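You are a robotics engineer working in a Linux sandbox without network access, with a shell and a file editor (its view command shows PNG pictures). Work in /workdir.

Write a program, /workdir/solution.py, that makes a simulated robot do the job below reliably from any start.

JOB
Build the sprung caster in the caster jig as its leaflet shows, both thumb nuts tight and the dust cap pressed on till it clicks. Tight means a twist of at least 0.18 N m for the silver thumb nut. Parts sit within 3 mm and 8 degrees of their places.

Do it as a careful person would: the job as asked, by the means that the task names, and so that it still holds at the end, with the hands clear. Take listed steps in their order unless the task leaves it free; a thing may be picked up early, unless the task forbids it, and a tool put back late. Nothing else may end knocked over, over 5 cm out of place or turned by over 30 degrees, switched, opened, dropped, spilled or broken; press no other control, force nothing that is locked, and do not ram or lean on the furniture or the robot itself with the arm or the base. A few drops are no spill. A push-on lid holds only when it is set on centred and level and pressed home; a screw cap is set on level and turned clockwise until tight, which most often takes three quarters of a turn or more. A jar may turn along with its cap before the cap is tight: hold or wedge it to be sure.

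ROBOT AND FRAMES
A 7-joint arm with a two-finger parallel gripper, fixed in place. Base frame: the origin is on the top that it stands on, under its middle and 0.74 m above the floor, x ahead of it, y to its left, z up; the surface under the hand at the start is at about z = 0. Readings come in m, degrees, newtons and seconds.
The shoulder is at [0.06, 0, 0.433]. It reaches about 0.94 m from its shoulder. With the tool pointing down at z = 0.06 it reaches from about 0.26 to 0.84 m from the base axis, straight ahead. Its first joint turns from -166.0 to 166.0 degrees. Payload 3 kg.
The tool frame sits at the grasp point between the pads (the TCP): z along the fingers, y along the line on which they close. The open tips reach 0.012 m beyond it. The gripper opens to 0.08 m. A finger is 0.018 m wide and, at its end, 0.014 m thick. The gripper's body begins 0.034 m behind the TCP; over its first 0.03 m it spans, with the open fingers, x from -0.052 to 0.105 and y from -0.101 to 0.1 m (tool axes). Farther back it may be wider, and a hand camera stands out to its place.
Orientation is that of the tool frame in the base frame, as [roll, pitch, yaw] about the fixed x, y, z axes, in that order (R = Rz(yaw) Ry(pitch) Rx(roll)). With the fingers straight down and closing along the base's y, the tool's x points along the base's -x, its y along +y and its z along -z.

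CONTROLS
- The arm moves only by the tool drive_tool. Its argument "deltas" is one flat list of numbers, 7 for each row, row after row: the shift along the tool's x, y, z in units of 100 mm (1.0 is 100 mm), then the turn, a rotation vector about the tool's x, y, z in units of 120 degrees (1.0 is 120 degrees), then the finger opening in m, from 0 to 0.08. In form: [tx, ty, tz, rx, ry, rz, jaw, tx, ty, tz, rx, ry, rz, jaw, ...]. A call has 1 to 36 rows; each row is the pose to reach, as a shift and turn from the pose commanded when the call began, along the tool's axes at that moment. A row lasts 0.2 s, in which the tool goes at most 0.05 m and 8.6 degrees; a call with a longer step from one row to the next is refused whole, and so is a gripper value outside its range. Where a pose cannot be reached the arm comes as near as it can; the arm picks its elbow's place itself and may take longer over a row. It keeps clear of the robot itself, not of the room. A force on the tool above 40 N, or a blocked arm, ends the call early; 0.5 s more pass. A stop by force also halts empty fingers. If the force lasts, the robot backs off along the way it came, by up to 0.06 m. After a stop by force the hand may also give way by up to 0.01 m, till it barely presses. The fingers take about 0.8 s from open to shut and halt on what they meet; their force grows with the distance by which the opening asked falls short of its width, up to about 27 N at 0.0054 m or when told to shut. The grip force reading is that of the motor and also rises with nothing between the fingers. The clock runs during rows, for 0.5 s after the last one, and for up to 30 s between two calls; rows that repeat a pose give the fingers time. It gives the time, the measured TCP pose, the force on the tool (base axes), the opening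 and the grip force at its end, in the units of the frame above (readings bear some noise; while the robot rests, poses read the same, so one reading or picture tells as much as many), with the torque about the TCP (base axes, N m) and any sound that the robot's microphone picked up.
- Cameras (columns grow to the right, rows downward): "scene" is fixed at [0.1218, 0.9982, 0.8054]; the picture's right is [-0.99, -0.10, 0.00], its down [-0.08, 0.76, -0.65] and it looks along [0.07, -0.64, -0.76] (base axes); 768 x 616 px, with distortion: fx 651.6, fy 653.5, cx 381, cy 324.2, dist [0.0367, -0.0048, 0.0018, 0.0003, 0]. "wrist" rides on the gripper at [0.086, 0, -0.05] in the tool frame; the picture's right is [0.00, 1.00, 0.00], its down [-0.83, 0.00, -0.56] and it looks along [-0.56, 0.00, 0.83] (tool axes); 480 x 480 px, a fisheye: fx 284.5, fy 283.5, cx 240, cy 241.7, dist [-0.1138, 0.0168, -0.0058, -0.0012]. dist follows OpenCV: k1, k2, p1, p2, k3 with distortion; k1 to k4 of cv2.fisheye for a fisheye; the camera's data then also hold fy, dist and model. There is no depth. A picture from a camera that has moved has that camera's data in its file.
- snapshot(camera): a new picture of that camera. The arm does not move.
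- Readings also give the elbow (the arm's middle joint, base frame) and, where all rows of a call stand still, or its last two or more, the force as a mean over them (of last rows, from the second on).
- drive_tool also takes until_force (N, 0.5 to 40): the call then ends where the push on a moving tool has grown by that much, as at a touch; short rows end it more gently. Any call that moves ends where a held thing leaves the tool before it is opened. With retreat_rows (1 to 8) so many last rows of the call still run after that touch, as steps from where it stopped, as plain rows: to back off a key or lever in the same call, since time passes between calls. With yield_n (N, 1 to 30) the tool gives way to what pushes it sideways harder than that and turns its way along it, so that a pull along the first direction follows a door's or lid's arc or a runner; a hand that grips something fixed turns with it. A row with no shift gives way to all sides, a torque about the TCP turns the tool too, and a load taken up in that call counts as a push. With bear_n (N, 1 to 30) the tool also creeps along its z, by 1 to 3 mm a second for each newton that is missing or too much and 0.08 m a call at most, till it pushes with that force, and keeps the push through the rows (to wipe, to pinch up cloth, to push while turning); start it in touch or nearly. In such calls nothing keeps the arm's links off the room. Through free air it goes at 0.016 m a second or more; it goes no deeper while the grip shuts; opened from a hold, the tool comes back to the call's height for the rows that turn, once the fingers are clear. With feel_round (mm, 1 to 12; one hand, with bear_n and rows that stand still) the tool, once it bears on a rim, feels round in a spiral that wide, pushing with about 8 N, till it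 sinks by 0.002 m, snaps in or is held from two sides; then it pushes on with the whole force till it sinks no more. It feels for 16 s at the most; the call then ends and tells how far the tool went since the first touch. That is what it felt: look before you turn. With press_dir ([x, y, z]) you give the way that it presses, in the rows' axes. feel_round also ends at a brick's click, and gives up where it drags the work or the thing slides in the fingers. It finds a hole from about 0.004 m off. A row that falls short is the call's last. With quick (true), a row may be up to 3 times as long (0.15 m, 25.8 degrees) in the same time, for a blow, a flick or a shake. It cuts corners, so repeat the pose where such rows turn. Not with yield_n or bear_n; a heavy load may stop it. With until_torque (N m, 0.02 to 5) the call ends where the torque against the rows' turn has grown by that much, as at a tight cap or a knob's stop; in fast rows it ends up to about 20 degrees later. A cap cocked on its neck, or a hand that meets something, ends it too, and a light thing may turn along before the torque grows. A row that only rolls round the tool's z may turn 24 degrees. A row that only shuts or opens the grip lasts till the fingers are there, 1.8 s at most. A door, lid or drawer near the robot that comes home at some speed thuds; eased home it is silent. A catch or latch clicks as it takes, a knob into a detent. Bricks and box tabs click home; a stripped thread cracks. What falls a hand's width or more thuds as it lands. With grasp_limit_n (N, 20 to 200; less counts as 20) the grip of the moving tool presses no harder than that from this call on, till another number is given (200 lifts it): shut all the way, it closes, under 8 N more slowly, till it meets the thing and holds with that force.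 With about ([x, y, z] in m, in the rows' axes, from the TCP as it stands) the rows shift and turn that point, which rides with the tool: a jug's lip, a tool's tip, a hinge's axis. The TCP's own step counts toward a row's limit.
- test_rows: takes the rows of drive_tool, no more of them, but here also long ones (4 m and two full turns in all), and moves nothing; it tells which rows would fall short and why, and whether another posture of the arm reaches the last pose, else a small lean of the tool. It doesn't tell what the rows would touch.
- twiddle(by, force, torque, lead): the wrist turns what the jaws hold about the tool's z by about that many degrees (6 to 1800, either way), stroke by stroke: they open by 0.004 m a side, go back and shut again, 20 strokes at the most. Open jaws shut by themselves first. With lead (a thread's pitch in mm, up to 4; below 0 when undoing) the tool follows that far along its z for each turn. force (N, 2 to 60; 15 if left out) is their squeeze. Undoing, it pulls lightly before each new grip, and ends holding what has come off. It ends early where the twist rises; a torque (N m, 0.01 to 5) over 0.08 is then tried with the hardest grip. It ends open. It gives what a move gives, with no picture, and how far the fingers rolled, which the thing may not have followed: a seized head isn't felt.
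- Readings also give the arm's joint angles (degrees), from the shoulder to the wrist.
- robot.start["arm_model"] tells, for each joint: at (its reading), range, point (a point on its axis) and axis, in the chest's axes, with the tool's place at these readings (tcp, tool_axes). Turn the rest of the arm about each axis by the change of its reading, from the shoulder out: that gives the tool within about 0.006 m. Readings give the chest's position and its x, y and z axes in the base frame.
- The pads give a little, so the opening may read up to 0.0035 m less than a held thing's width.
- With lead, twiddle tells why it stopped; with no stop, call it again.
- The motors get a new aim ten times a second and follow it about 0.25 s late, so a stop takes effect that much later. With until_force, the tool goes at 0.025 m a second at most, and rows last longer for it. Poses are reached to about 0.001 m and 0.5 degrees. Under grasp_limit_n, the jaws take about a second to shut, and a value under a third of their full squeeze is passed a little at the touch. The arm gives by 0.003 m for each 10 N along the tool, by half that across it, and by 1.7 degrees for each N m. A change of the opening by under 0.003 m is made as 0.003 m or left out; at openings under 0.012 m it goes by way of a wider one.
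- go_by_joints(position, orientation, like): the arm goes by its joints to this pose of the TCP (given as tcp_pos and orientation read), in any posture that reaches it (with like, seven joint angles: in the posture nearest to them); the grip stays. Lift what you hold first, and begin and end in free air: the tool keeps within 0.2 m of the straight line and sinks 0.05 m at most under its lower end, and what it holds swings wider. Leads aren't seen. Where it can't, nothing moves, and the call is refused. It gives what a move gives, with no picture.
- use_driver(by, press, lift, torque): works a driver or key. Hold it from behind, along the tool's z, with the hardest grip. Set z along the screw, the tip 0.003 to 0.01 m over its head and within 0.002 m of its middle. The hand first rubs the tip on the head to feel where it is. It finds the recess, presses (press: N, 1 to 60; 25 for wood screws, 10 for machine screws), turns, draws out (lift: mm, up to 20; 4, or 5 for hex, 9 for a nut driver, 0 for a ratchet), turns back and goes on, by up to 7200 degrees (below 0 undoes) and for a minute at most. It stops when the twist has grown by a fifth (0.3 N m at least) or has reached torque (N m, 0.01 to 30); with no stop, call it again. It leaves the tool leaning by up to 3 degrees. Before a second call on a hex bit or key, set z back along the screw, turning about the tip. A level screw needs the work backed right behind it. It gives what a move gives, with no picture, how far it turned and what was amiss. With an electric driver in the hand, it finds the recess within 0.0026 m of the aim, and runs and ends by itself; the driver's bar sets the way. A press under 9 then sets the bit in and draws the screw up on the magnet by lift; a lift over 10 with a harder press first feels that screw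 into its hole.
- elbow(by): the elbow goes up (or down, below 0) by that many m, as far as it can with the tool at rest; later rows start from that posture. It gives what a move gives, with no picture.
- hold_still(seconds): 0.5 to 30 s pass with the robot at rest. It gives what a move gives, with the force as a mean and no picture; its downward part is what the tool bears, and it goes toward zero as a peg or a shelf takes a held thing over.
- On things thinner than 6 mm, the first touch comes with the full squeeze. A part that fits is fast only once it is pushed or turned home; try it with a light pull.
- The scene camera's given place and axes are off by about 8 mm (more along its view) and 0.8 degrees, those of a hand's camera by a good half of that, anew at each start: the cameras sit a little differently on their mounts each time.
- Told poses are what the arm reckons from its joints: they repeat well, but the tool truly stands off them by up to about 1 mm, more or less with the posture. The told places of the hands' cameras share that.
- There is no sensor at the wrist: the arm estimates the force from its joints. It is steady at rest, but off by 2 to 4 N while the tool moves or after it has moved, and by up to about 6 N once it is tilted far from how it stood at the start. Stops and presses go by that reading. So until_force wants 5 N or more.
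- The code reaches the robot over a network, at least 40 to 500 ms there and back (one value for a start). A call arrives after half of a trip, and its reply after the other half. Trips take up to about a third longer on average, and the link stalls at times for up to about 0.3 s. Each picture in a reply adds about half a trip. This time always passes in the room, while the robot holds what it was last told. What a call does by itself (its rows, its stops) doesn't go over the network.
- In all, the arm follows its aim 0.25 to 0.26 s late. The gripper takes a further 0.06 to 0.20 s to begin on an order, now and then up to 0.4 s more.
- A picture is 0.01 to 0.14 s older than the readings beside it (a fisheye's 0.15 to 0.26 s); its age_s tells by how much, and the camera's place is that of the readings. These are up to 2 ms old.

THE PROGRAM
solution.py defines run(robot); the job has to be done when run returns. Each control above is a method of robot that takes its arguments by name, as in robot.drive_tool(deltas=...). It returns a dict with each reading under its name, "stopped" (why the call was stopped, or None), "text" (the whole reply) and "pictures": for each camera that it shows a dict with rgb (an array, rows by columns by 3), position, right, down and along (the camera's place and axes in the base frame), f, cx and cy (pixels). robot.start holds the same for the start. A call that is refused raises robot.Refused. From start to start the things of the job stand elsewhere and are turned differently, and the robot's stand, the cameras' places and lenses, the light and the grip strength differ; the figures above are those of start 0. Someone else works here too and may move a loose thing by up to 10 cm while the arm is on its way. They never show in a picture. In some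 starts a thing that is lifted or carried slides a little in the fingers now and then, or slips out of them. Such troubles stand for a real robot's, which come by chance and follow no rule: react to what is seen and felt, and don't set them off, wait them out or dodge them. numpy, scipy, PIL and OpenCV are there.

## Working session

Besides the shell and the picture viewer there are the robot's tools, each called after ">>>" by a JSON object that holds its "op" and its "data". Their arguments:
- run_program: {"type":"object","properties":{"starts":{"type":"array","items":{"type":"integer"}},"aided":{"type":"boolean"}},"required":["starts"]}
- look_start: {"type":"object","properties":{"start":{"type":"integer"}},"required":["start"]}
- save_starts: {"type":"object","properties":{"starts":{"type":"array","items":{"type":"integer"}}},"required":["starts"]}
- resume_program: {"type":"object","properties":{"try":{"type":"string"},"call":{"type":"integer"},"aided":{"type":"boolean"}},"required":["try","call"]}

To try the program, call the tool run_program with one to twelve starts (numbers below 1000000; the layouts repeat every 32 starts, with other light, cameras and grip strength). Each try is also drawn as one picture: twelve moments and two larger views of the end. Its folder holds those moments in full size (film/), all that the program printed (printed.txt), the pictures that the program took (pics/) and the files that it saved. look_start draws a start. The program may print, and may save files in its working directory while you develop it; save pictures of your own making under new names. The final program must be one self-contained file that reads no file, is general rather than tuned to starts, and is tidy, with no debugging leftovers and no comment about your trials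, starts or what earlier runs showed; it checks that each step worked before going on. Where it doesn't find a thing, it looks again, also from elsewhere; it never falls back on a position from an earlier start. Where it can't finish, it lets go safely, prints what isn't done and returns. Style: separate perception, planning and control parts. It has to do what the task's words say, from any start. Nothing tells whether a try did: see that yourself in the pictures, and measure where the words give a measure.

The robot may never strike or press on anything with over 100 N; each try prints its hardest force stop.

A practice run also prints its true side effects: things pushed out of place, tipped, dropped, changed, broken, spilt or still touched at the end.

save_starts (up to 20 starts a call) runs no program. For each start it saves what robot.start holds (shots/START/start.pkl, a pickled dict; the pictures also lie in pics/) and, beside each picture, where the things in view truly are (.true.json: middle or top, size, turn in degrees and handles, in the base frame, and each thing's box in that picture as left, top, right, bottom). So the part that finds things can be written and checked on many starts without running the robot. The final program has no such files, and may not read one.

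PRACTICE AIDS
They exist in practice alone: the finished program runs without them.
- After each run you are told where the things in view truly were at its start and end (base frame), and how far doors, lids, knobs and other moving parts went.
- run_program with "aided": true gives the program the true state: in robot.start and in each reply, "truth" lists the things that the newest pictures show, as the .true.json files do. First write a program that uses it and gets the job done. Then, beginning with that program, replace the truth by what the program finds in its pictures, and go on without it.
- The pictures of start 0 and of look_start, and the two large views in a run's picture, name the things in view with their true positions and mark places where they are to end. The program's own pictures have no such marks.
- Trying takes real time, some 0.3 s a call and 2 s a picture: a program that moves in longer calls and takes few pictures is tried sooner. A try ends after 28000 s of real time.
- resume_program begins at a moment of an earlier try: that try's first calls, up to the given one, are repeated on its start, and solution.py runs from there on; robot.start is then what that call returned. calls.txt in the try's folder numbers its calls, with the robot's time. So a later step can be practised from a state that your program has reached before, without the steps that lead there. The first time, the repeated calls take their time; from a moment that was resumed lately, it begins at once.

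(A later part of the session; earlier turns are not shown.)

```bash
cd /workdir; W=400 dev/lg 035_start49 '.' 40; wc -l src/*; ls runs | tail -5
```

```text
[23 t21] calibrate True [0.89 5.45 3.02] [-0.23 0.05 0.25] (36s)
[23 t21] cpu 4.126657382
[42 t46] sightings studded leg [(0.71, [161.0, 764.0, 40.0])] 
[42 t46] sightings wheel [(0.86, [114.0, 325.0, 15.0])] 
[42 t46] sightings bumper [(0.78, [165.0, 437.0, 19.0])] 
[42 t46] sightings nut [(0.64, [432.0, 365.0, 8.0]), (0.56, [407.0, 763.0, 11.0]), (0.35, [381.0, 181.0, 23.0])] 
[42 t46] take_stock v26,29,32,35,39,42 leaflet [619.4 306.2 131.6]; wide board [243.8 646.8 11.5]; narrow board [278.9 101.9 11.5]; studded leg [161.2 764.5 40.]; wheel [113.9 324.8 15.]; bumper [164.8 437.4 19.3]; nut [432.5 364.7 8.]; nut [407.2 762.8 10.6] (15s)
[42 t46] cpu 20.911542359
[45 t66] before board d[0.1 -0.2 -0.] r[-0. 0. 0.] 0.62
[45 t66] contact 0.13265317404867055 [327.6 48.4 24.5]
[49 t74] drive force@9 F[0.5 0.8 1.4] w40.0 {'until_force': 6}  
[49 t74] touch [329. 48.7 22.3] [0.5 0.8 1.4]
[50 t76] bear [329. 48.6 22.3] [1.2 0.9 9.8]
[51 t77] drive stopped in row 4: the force on the tool passed its limit at 40 N (the F[0.3 -0.9 0.9] w40.0 {'bear_n': 10} ['stops so far: 1, the hardest at 40 N'] 
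[51 t77] dragged stopped in row 4: the force on the tool passed its limit at 40 N (the readings are from after the stop); the commanded pose is now the measured one d[5.2 0.7 0.1] r[0.1 0.2 0.] [0.3 -0.9 0.9] clock: 77.0 tcp_pos: [0.3342, 0.0493, 0.0224] orientation: [179.9, -0.1, -171.3] wrist_force: [0.3, -0.9, 0.9] moment: [0.09, -0.11, -0.1] gripper_width: 0.04 gripper_force: 0.1 joint angles:
[55 t81] after 10 board d[0.1 0.2 0.] r[-0. 0. 0.] 0.65
[55 t81] contact 0.057803526724459 [327.7 48.5 24.5]
[59 t87] drive force@8 F[0.7 -0.1 0.5] w40.0 {'until_force': 6} ['stops so far: 1, the hardest at 40 N'] 
[59 t87] touch [327.1 48.8 22.1] [0.7 -0.1 0.5]
[60 t89] bear [327.1 48.8 22.1] [-2. -0.3 16.1]
[61 t90] drive stopped in row 4: the force on the tool passed its limit at 40 N (the F[1.9 0.3 0.7] w40.0 {'bear_n': 18} ['stops so far: 2, the hardest at 40 N'] 
[61 t90] dragged stopped in row 4: the force on the tool passed its limit at 40 N (the readings are from after the stop); the commanded pose is now the measured one d[8.2 0.4 0.4] r[-0. -0. -0.1] [1.9 0.3 0.7] clock: 90.2 tcp_pos: [0.3353, 0.0492, 0.0225] orientation: [-180.0, 0.0, -156.3] wrist_force: [1.9, 0.3, 0.7] moment: [-0.1, 0.13, -0.09] gripper_width: 0.04 gripper_force: 0.0 joint angles:
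[65 t94] after 18 board d[0.2 -0.1 0.] r[0. 0. 0.1] 0.64
[65 t94] contact 0.3573820180700771 [328. 48.5 24.5]
[69 t101] drive force@7 F[0.8 -0.9 0.8] w40.0 {'until_force': 6} ['stops so far: 2, the hardest at 40 N'] 
[69 t101] touch [324.5 48.7 22.6] [0.8 -0.9 0.8]
[70 t102] bear [324.7 48.8 22.4] [-1.6 -1.9 16.5]
[71 t104] drive stopped in row 4: the force on the tool passed its limit at 40 N (the F[-0.4 0. 0.] w39.7 {'bear_n': 18} ['stops so far: 3, the hardest at 40 N'] 
[71 t104] dragged stopped in row 4: the force on the tool passed its limit at 40 N (the readings are from after the stop); the commanded pose is now the measured one d[-4.8 -0.8 -0.1] r[-0.1 -0.1 0.1] [-0.4 0. 0.] clock: 103.8 tcp_pos: [0.3199, 0.048, 0.0223] orientation: [-180.0, 0.2, 143.9] wrist_force: [-0.4, 0.0, 0.0] moment: [0.02, 0.14, -0.16] gripper_width: 0.0397 gripper_force: 0.1 joint a
[75 t107] after 18 board d[-0.1 0. -0.] r[0. -0. -0.1] 0.63
   229 src/10_geometry.py
   194 src/15_models.py
   195 src/20_view.py
    37 src/25_hand_view.py
    71 src/30_plan_view.py
   174 src/40_bench.py
   222 src/42_finding.py
    47 src/44_tracking.py
    36 src/45_seats.py
    81 src/50_kinematics.py
    46 src/55_clearance.py
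   153 src/60_routes.py
   189 src/65_grips.py
    87 src/70_arm.py
    98 src/75_rig.py
   105 src/80_scout.py
   186 src/85_handler.py
    72 src/90_job.py
  2222 total
032_start57
032_start60
033_start60
034_start49
035_start49
```

```bash
cd /workdir; cat solution.py; cat src/10_geometry.py src/15_models.py
```

```text
import sys; sys.path.insert(0,'/workdir/dev')
from tracing import *
def run(robot):
    job=begin(robot); rig=job.rig; arm=rig.arm; kin=arm.kinematics
    try:
        job.scout.find_jig(); log('cpu',time.process_time()); job.scout.survey(); log('cpu',time.process_time())
        R=arm.robot; arm.robot=None; pickle.dump((R.n,job,SEATS),open('ck00.pkl','wb')); arm.robot=R
        b=rig.bench.loose('narrow board')[0]
        def refit(tag):
            v=rig.look(apply(b.pose,[0,.02,.01]),range_=.22)
            P,s=find_board(rig.bench,[v],'narrow board'); log(tag,'board',dp(b.pose,P),round(s,2)); d=P@inverse(b.pose)
            for t in rig.bench.things:
                if t is b or (t.holder and t.holder[0]==b.kind): t.pose=d@t.pose
        refit('before')
        for N,sign in((10,1),(18,1),(18,-1)):
            arm.jaw=.04
            opts=[b.pose@hand_pose((x,y,.0245),f) for x in(.03,.045,.06) for y in(.02,.04,.0) for f in range(0,360,15)]
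            T=np.array(opts); O=Obstacles(rig.bench); D=b.pose[:3,1]*.04*sign
            c=awkwardness(kin,T)+O.strain(kin,T)+np.where(O.headroom(T,.04,TIGHT)>0,0,np.inf)+np.where(O.headroom(moved(T,D+UP*.0),.04,TIGHT)>0,0,5)
            if not np.isfinite(c.min()): log('none'); break
            t=T[c.argmin()]; log('contact',c.min(),mm(t[:3,3]))
            rig.travel(moved(t,UP*.04),[t]); arm.move(moved(t,UP*.002),.05,rest=1)
            arm.move(moved(t,-UP*.006),.004,until_force=6); log('touch',mm(arm.tool[:3,3]),arm.force)
            arm.drive([arm.aim]*4,bear_n=N); log('bear',mm(arm.tool[:3,3]),arm.force)
            a=arm.tool.copy(); r=arm.move(moved(arm.aim,D),.02,bear_n=N); log('dragged',r,dp(a,arm.tool),arm.force,arm.reading['text'][:200].replace('\n',' '))
            arm.move(moved(arm.aim,UP*.04),.04); refit(f'after {N}')
    except Exception: log(traceback.format_exc())
from functools import cached_property, lru_cache
from itertools import chain, islice

import cv2
import numpy as np
from scipy import ndimage
from scipy.optimize import least_squares
from scipy.spatial import ConvexHull
from scipy.spatial.transform import Rotation

MM = 0.001
UP = np.array([0.0, 0.0, 1.0])


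# =============================================================================
# Geometry: poses are 4 x 4 matrices, lengths are metres, angles are degrees
# =============================================================================

def unit(v):
    v = np.asarray(v, float)
    return v / (np.linalg.norm(v, axis=-1, keepdims=True) + 1e-12)


def pose(position=(0, 0, 0), axes=None):
    result = np.eye(4)
    result[:3, 3] = position
    if axes is not None:
        result[:3, :3] = axes
    return result


def shift(x=0.0, y=0.0, z=0.0):
    return pose((x, y, z))


def turn(axis, degrees):
    """A turn about "x", "y", "z" or about a vector."""
    axis = np.eye(3)["xyz".index(axis)] if isinstance(axis, str) else unit(axis)
    return pose(axes=cv2.Rodrigues(axis * np.radians(degrees))[0])


def nudge(six):
    """The pose of a shift (m) and a rotation vector (radians)."""
    return pose(six[:3], cv2.Rodrigues(np.array(six[3:6], float))[0])


def inverse(p):
    return pose(-p[:3, :3].T @ p[:3, 3], p[:3, :3].T)


def apply(p, points):
    return np.asarray(points, float) @ p[:3, :3].T + p[:3, 3]


def rotation_vector(p):
    return Rotation.from_matrix(p[:3, :3]).as_rotvec(degrees=True)


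def angle_between(a, b):
    return np.degrees(np.arccos(np.clip((unit(a) * unit(b)).sum(-1), -1, 1)))


def heading(v):
    return np.degrees(np.arctan2(v[..., 1], v[..., 0]))


def distance(a, b):
    return np.linalg.norm(np.subtract(a, b), axis=-1)


def frame(position, z, x_hint=(1.0, 0.013, 0.007)):
    """The pose with this z axis whose x axis is nearest to the hint."""
    z = unit(z)
    y = unit(np.cross(z, x_hint))
    return pose(position, np.column_stack([np.cross(y, z), y, z]))


def turn_onto(a, b):
    """The shortest turn that brings direction a onto direction b."""
    return turn(np.cross(a, b) + 1e-9 * np.cross(a, (0.3, 0.5, 0.1)), angle_between(a, b))


def moved(poses, offset):
    """One pose or many, shifted along the base axes."""
    result = np.array(poses)
    result[..., :3, 3] += offset
    return result


def turned_about(point, rotation, where):
    """The pose after a turn, given in the base axes, about that point."""
    return pose(point) @ rotation @ pose(-np.asarray(point)) @ where


def between(a, b, share):
    """The pose that share of the way from a to b."""
    rotation = np.radians(rotation_vector(inverse(a) @ b)) * share
    return pose(a[:3, 3] + share * (b[:3, 3] - a[:3, 3]), a[:3, :3] @ cv2.Rodrigues(rotation)[0])


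def circle(radius, centre=(0, 0), count=24):
    a = 2 * np.pi * np.arange(count) / count
    return np.column_stack([np.cos(a), np.sin(a)]) * radius + centre


def divided(corners, counts):
    """A closed outline with each side cut into that many pieces."""
    corners = np.asarray(corners, float)
    counts = np.resize(counts, len(corners))
    sides = zip(corners, np.roll(corners, -1, 0), counts)
    return np.vstack([np.linspace(a, b, n, endpoint=False) for a, b, n in sides])


def rectangle(x0, x1, y0, y1, counts=(4, 4)):
    return divided([(x0, y0), (x1, y0), (x1, y1), (x0, y1)], counts)


def belt(discs, arc_count=8, side_count=10):
    """The outline of a belt drawn round discs (x, y, radius), listed anticlockwise."""
    discs = np.asarray(discs, float)
    step = np.roll(discs, -1, 0) - discs
    leaving = np.arctan2(step[:, 1], step[:, 0]) - np.arccos(-step[:, 2] / np.hypot(step[:, 0], step[:, 1]))
    corners = []
    for disc, first, last in zip(discs, np.roll(leaving, 1), leaving):
        a = np.linspace(first, first + (last - first) % (2 * np.pi), arc_count + 1)
        corners.append(disc[:2] + disc[2] * np.column_stack([np.cos(a), np.sin(a)]))
    return divided(np.vstack(corners), [1] * arc_count + [side_count])


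class Shape:
    """A rigid thing as convex bodies and edge pieces; it is built in millimetres."""

    def __init__(self):
        self.points = np.zeros((0, 3))
        self.spans = np.zeros((0, 3))
        self.faces = np.zeros((0, 2, 3))
        self.outline_weight = np.zeros(0)
        self.crease_weight = np.zeros(0)
        self.bodies = []

    def _add_edges(self, start, end, face_a, face_b, outline, crease):
        start, end, face_a, face_b = (v.reshape(-1, 3) for v in (start, end, face_a, face_b))
        self.points = np.vstack([self.points, (start + end) / 2])
        self.spans = np.vstack([self.spans, end - start])
        self.faces = np.vstack([self.faces, np.stack([face_a, face_b], 1)])
        self.outline_weight = np.append(self.outline_weight, np.full(len(start), outline))
        self.crease_weight = np.append(self.crease_weight, np.resize(crease, len(start)))

    def _add_body(self, rings, creases, at, weight):
        rings = apply(np.eye(4) if at is None else at, np.asarray(rings) * MM)
        ahead = np.roll(rings, -1, 1)
        sides = unit(np.cross(ahead[:-1] - rings[:-1], rings[1:] - rings[:-1]))
        axis = np.broadcast_to(UP if at is None else at[:3, 2], sides[:1].shape)
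        faces = np.concatenate([-axis, sides, axis])
        self._add_edges(rings, ahead, faces[:-1], faces[1:], weight, weight * np.repeat(creases, rings.shape[1]))
        behind = np.roll(sides, 1, 1)
        sharp = (sides * behind).sum(-1).ravel() < 0.5
        self._add_edges(rings[:-1], rings[1:], sides, behind, weight, weight * 0.5 * sharp)
        anchors = np.concatenate([rings, rings[-1:]])
        planes = np.concatenate([faces, (faces * anchors).sum(-1, keepdims=True)], -1).reshape(-1, 4)
        corners = rings.reshape(-1, 3)
        self.bodies.append((np.unique(planes.round(6), axis=0), corners))
        return self

    def prism(self, outline, bottom, top, at=None, weight=1.0, creases=(0.3, 0.7), layers=1):
        heights = np.linspace(bottom, top, layers + 1)
        rings = [np.column_stack([outline, np.full(len(outline), z)]) for z in heights]
        return self._add_body(rings, [creases[0]] + [0] * (layers - 1) + [creases[1]], at, weight)

    def lathe(self, profile, centre=(0, 0), at=None, weight=1.0, count=24):
        """A round body; each entry of the profile is (radius, height, how plainly that ring shows)."""
        rings = [np.column_stack([circle(r, centre, count), np.full(count, z)]) for r, z, _ in profile]
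        return self._add_body(rings, [entry[2] for entry in profile], at, weight)

    def mark(self, outline, height, facing=1, at=None, weight=1.0):
        """A line on a flat face: the rim of a hole or a change of colour."""
        at = np.eye(4) if at is None else at
        ring = apply(at, np.column_stack([outline, np.full(len(outline), height)]) * MM)
        face = np.broadcast_to(facing * at[:3, 2], ring.shape)
        self._add_edges(ring, np.roll(ring, -1, 0), face, face, 0.0, weight)
        return self

    def add(self, other, at):
        """Take in another shape at that pose."""
        self.points = np.vstack([self.points, apply(at, other.points)])
        self.spans = np.vstack([self.spans, other.spans @ at[:3, :3].T])
        self.faces = np.vstack([self.faces, other.faces @ at[:3, :3].T])
        self.outline_weight = np.append(self.outline_weight, other.outline_weight)
        self.crease_weight = np.append(self.crease_weight, other.crease_weight)
        for planes, corners in other.bodies:
            normals = planes[:, :3] @ at[:3, :3].T
            self.bodies.append((np.column_stack([normals, planes[:, 3] + normals @ at[:3, 3]]), apply(at, corners)))
        return self

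    def corners(self):
        return np.vstack([corners for _, corners in self.bodies])

    @property
    def middle(self):
        return (self.points.min(0) + self.points.max(0)) / 2

    @property
    def radius(self):
        return float(np.linalg.norm(self.points - self.middle, axis=1).max())

    def contains(self, point):
        return any((planes[:, :3] @ point <= planes[:, 3]).all() for planes, _ in self.bodies)

    def hides(self, points, eye, skin=0.25 * MM):
        """Which of the points lie behind or inside a body, seen from the eye (all in this shape's frame)."""
        hidden = np.zeros(len(points), bool)
        sight = eye - points
        for planes, _ in self.bodies:
            room = planes[:, 3] - skin - points @ planes[:, :3].T
            rate = sight @ planes[:, :3].T
            crossing = room / np.where(np.abs(rate) < 1e-12, 1e-12, rate)
            enters = np.where(rate < 0, crossing, 0).max(1)
            leaves = np.where(rate >= 0, crossing, 1).min(1)
            hidden |= leaves > np.maximum(enters, 0)
        return hidden

    def visible(self, eye):
        """The edge pieces that show from the eye, and their weights."""
        facing = np.einsum("nkj,nj->nk", self.faces, unit(eye - self.points))
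        is_outline = (facing[:, 0] > 0) != (facing[:, 1] > 0)
        weight = np.where(is_outline, self.outline_weight, self.crease_weight * (facing.min(1) > 0.12))
        index = np.flatnonzero(weight > 0)
        index = index[~self.hides(self.points[index], eye)]
        return index, weight[index]


# =============================================================================
# What the things look like (millimetres; round parts have their axis along z)
# =============================================================================

JIG_TOP = 28.0
AXLE, PIVOT, PIN = (0.0, 0.0), (62.0, 18.0), (68.0, -9.0)
STUD_TOP, PIN_TOP, STEM_HEIGHT, STEM_ROOT, STEM_TIP = 63.0, 51.5, 20.0, 43.0, 89.0
ALONG_X = turn("y", 90)


def rod(radius, bottom, top, chamfer, pieces=8):
    return [(radius, z, 0) for z in np.linspace(bottom, top - chamfer, pieces + 1)] + [(radius - chamfer, top, 0.7)]


def jig_shape():
    shape = Shape().prism(rectangle(-75.8, 75.8, -55.7, 55.7, (24, 18)), 0, JIG_TOP, weight=0.4, creases=(0, 0.7))
    pins = [(-44.5, 17.0, 9), (-44.5, -19.8, 9), (26.7, 37.7, 9), (38.0, -29.0, 9), (54.7, -13.2, 9),
            (67.3, 37.2, 22), (67.3, -4.1, 22)]
    for x, y, height in pins:
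        top = JIG_TOP + height
        profile = [(5.1, JIG_TOP, 0), (5.1, (JIG_TOP + top - 3.8) / 2, 0), (5.1, top - 3.8, 0), (3.3, top, 0.7)]
        shape.lathe(profile, (x, y), count=16)
    shape.prism(rectangle(60.3, 73.3, 3.6, 29.6, (4, 8)), JIG_TOP, JIG_TOP + 5.8)
    shape.prism(rectangle(-36.7, 33.7, -52.5, -40.0, (20, 4)), JIG_TOP - 0.1, JIG_TOP, weight=0.7, creases=(0, 1))
    for corner in rectangle(-67.3, 67.3, -47.4, 47.4, (1, 1)):
        shape.mark(circle(5.2, corner, 12), JIG_TOP, weight=0.5)
    return shape


def plate_shape():
    shape = Shape().prism(belt([(*AXLE, 16.8), (*PIN, 12.7), (*PIVOT, 15.8)]), 0, 6)
    return shape.mark(circle(6.1, (34.0, 3.0)), 6).mark(circle(6.1, (34.0, 3.0)), 0, -1)


def studded_leg_shape():
    shape = plate_shape()
    for centre, radius, top in ((AXLE, 3.85, STUD_TOP), (PIVOT, 3.85, STUD_TOP), (PIN, 2.9, PIN_TOP)):
        shape.lathe(rod(radius, 6, top, 0.7), centre, count=16)
    return shape


def plain_leg_shape():
    shape = plate_shape()
    for centre, radius in ((AXLE, 4.0), (PIVOT, 4.0), (PIN, 3.1)):
        shape.mark(circle(radius, centre, 16), 6).mark(circle(radius, centre, 16), 0, -1)
    return shape


def crown_shape():
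    nose = circle(15, count=24)[6:19]
    outline = divided(np.vstack([nose, [(STEM_ROOT, -15), (STEM_ROOT, 15)]]), [1] * 12 + [10, 8, 10])
    shape = Shape().prism(outline, 0, 40, layers=6).mark(circle(4.1, count=16), 40).mark(circle(4.1, count=16), 0, -1)
    return shape.lathe(rod(5.2, STEM_ROOT, STEM_TIP, 1), (-STEM_HEIGHT, 0), at=ALONG_X, count=16)


def round_shape(profile, rings, open_top=True, count=24):
    """A round part, centred on its middle, with rings that show on its flat ends."""
    shape = Shape().lathe(profile, count=count)
    for radius, weight in rings:
        shape.mark(circle(radius, count=count), profile[0][1], -1, weight=weight)
        if open_top:
            shape.mark(circle(radius, count=count), profile[-1][1], weight=weight)
    return shape


def tube_profile(radius, length, pieces=2):
    heights = np.linspace(-length / 2, length / 2, pieces + 1)
    return [(radius, z, 0.6 * (abs(z) == length / 2)) for z in heights]


def nut_shape():
    shape = Shape().lathe([(7.3, -8, 0.5), (7.3, -5, 0), (7.3, -2, 0.3)])
    shape.lathe([(11.8, -2, 0.3), (12.6, -1.2, 0.3), (12.6, 3, 0), (12.6, 7.2, 0.3), (11.8, 8, 0.5)])
    return shape.mark(circle(4.2), 8).mark(circle(4.2), -8, -1)


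def wheel_shape():
    half = [(21.7, 15), (25.6, 12), (28.2, 7)]
    profile = [(r, -z, 0) for r, z in half] + [(28.7, 0, 0)] + [(r, z, 0) for r, z in half[::-1]]
    return round_shape(profile, [(17.3, 1), (10.9, 1)], count=32)


def board_shape(length, width, rails, pegs):
    shape = Shape().prism(rectangle(-length / 2, length / 2, -width / 2, width / 2, (24, 24)), 0, 10, creases=(0.3, 0.5))
    for x0, x1, y0, y1, top in rails:
        shape.prism(rectangle(x0, x1, y0, y1, (int(x1 - x0) // 4, int(y1 - y0) // 4)), 10, top, weight=0.2)
    for centre in pegs:
        shape.lathe([(6, 10, 0), (6, 18, 0.5)], centre, weight=0.5, count=12)
        shape.lathe([(2.6, 18, 0), (2.6, 23, 0.5)], centre, weight=0.3, count=8)
    return shape


CAP_PROFILE = [(15.1, -9, 0.4), (15.6, -8.5, 0), (15.6, -1, 0), (15.6, 5.7, 0), (14.6, 8, 0), (12.3, 9, 0.1)]
SHAPES = {
    "jig": jig_shape(),
    "studded leg": studded_leg_shape(),
    "plain leg": plain_leg_shape(),
    "crown": crown_shape(),
    "spacer": round_shape(tube_profile(7.1, 7.8), [(4.3, 1)]),
    "bearing": round_shape(tube_profile(10.6, 7.2), [(4.1, 0.6), (6.1, 1), (9.2, 1)]),
    "tube": round_shape(tube_profile(6.25, 9.8), [(4.1, 0.4)]),
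    "wheel": wheel_shape(),
    "bumper": round_shape(tube_profile(10.6, 38.6, 8), [(3.2, 1)]),
    "nut": nut_shape(),
    "barrel": round_shape(tube_profile(15.7, 35.6, 8), [(5.4, 1)]),
    "cap": round_shape(CAP_PROFILE, [(5.9, 0.4)], open_top=False),
    "wide board": board_shape(209.4, 229.4, [(-79, -71, -105, -45, 18), (-17, -9, -105, -45, 18)],
                              [(-80, 70), (-25, 70), (-80, 0), (-25, 0), (62, -80), (12, 36)]),
    "narrow board": board_shape(169.4, 229.4, [(-24, -16, -105, -45, 18), (16, 24, -105, -45, 18)]
                                + [(x0, x1, y, y + 4, 14) for x0, x1 in ((-72, -36), (-4, 14)) for y in (60, 86)], [(62, 90)]),
}

ROUND = ("spacer", "bearing", "tube", "wheel", "bumper", "nut", "barrel", "cap")
END_FOR_END = {kind: turn("x", 180) for kind in ("spacer", "tube", "wheel", "bumper", "barrel")}
END_FOR_END["crown"] = shift(z=0.04) @ turn("x", 180)
BALANCE_POINT = {"studded leg": (39, 4, 11), "plain leg": (37, 3, 3), "crown": (19, 0, 20), "nut": (0, 0, 1.7)}


@lru_cache(None)
def hull_faces(kind):
    """The outward normals of the faces of the part's hull, and how far each is from its balance point."""
    planes = ConvexHull(SHAPES[kind].corners()).equations
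    return planes[:, :3], -planes[:, :3] @ BALANCE_POINT.get(kind, (0, 0, 0)) * MM - planes[:, 3]


def settled(kind, up):
    """The direction, in its own axes, that points up when the part has come to rest from standing with "up" upward."""
    normals, heights = hull_faces(kind)
    for _ in range(12):
        up = -normals[np.argmin(normals @ up / heights)]
    return up


def tilt_between(kind, up, other):
    """How far the part must tip from one upward direction to the other; a round part's rolling doesn't count."""
    return abs(angle_between(up, UP) - angle_between(other, UP)) if kind in ROUND else angle_between(up, other)


def alike_poses(kind, where):
    """The poses in which the part looks and fits the same; a round part's y axis is made level."""
    poses = [where] + ([where @ END_FOR_END[kind]] if kind in END_FOR_END else [])
    return [frame(p[:3, 3], p[:3, 2], UP + (0.001, 0, 0)) for p in poses] if kind in ROUND else poses


BENCH_FRONT = -0.39
LEAFLET_LEAN = 58.6
SHAPES["leaflet"] = Shape().prism(rectangle(-210, 210, 0, 305, (30, 24)), -2, 0, creases=(0, 0),
                                  at=shift(y=-0.0965, z=0.002) @ turn("x", LEAFLET_LEAN))

# Blocks are (x0, x1, y0, y1, z0, z1). What is bolted to the bench with the jig is given in the jig's frame,
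# the robot's own stand in the base frame and the hand in the tool's frame.
FIXTURES = [(-538, -237, 148, 487, 0, 102), (345, 572, 166, 446, 0, 18), (345, 560, 180, 215, 0, 205),
            (375, 545, 210, 400, 0, 125), (-656, -463, -99, 133, 0, 11), (-656, -488, -85, 125, 0, 26),
            (-520, -482, 85, 122, 0, 56), (-640, -560, 20, 125, 0, 75)]
WALLS = [(-800, 700, 505, 700, 0, 600), (612, 700, -450, 505, 0, 600)]
STAND = [(-210, 152, -133, 220, 58, 102), (-110, 110, -110, 110, 0, 58), (-90, 140, -75, 90, 100, 400)]
HAND_BODY = [(-23, 23, -101, 101, -100, -34), (-53, -23, -17, 17, -90, -36), (23, 80, -8, 8, -100, -66),
             (-47, 47, -47, 47, -270, -100), (-36, 36, -96, 102, -165, -100)]
CAMERA_HOUSING = ((-16, 16, -16, 16, -28, 0), shift(0.086, 0, -0.05) @ turn("y", -34.2))
FINGER = [(-9.3, 9.3, 0, 14.5, -9, 12), (-10, 10, 3, 21, -18, -9), (-11, 11, 6, 28, -34, -18)]


def finger_blocks(opening):
    half = opening / MM / 2
    return [(x0, x1, *sorted((side * (half + y0), side * (half + y1))), z0, z1)
            for x0, x1, y0, y1, z0, z1 in FINGER for side in (-1, 1)]


def block_shape(blocks):
    shape = Shape()
    for x0, x1, y0, y1, z0, z1 in blocks:
        shape.prism(rectangle(x0, x1, y0, y1, (1, 1)), z0, z1)
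    return shape


def block_surface(block, spacing):
    """Points all over a block's faces, in metres."""
    ticks = [np.linspace(a, b, int((b - a) / spacing) + 2) for a, b in np.reshape(block, (3, 2))]
    grid = np.stack(np.meshgrid(*ticks, indexing="ij"), -1)
    outer = np.ones(grid.shape[:3], bool)
    outer[1:-1, 1:-1, 1:-1] = False
    return grid[outer] * MM


# Where the kitting boards hold their parts, in the board's frame.
KIT = {
    "wide board": [("spacer", shift(-0.080, 0, 0.022)), ("spacer", shift(-0.025, 0, 0.022)),
                   ("bearing", shift(-0.080, 0.070, 0.0215)), ("bearing", shift(-0.025, 0.070, 0.0215)),
                   ("tube", shift(0.062, -0.080, 0.023))],
    "narrow board": [("plain leg", shift(-0.0325, -0.0745, 0.018)), ("crown", shift(-0.040, 0, 0.010)),
                     ("barrel", shift(-0.054, 0.075, 0.0256) @ ALONG_X), ("cap", shift(0.005, 0.075, 0.0256) @ ALONG_X)],
}
```

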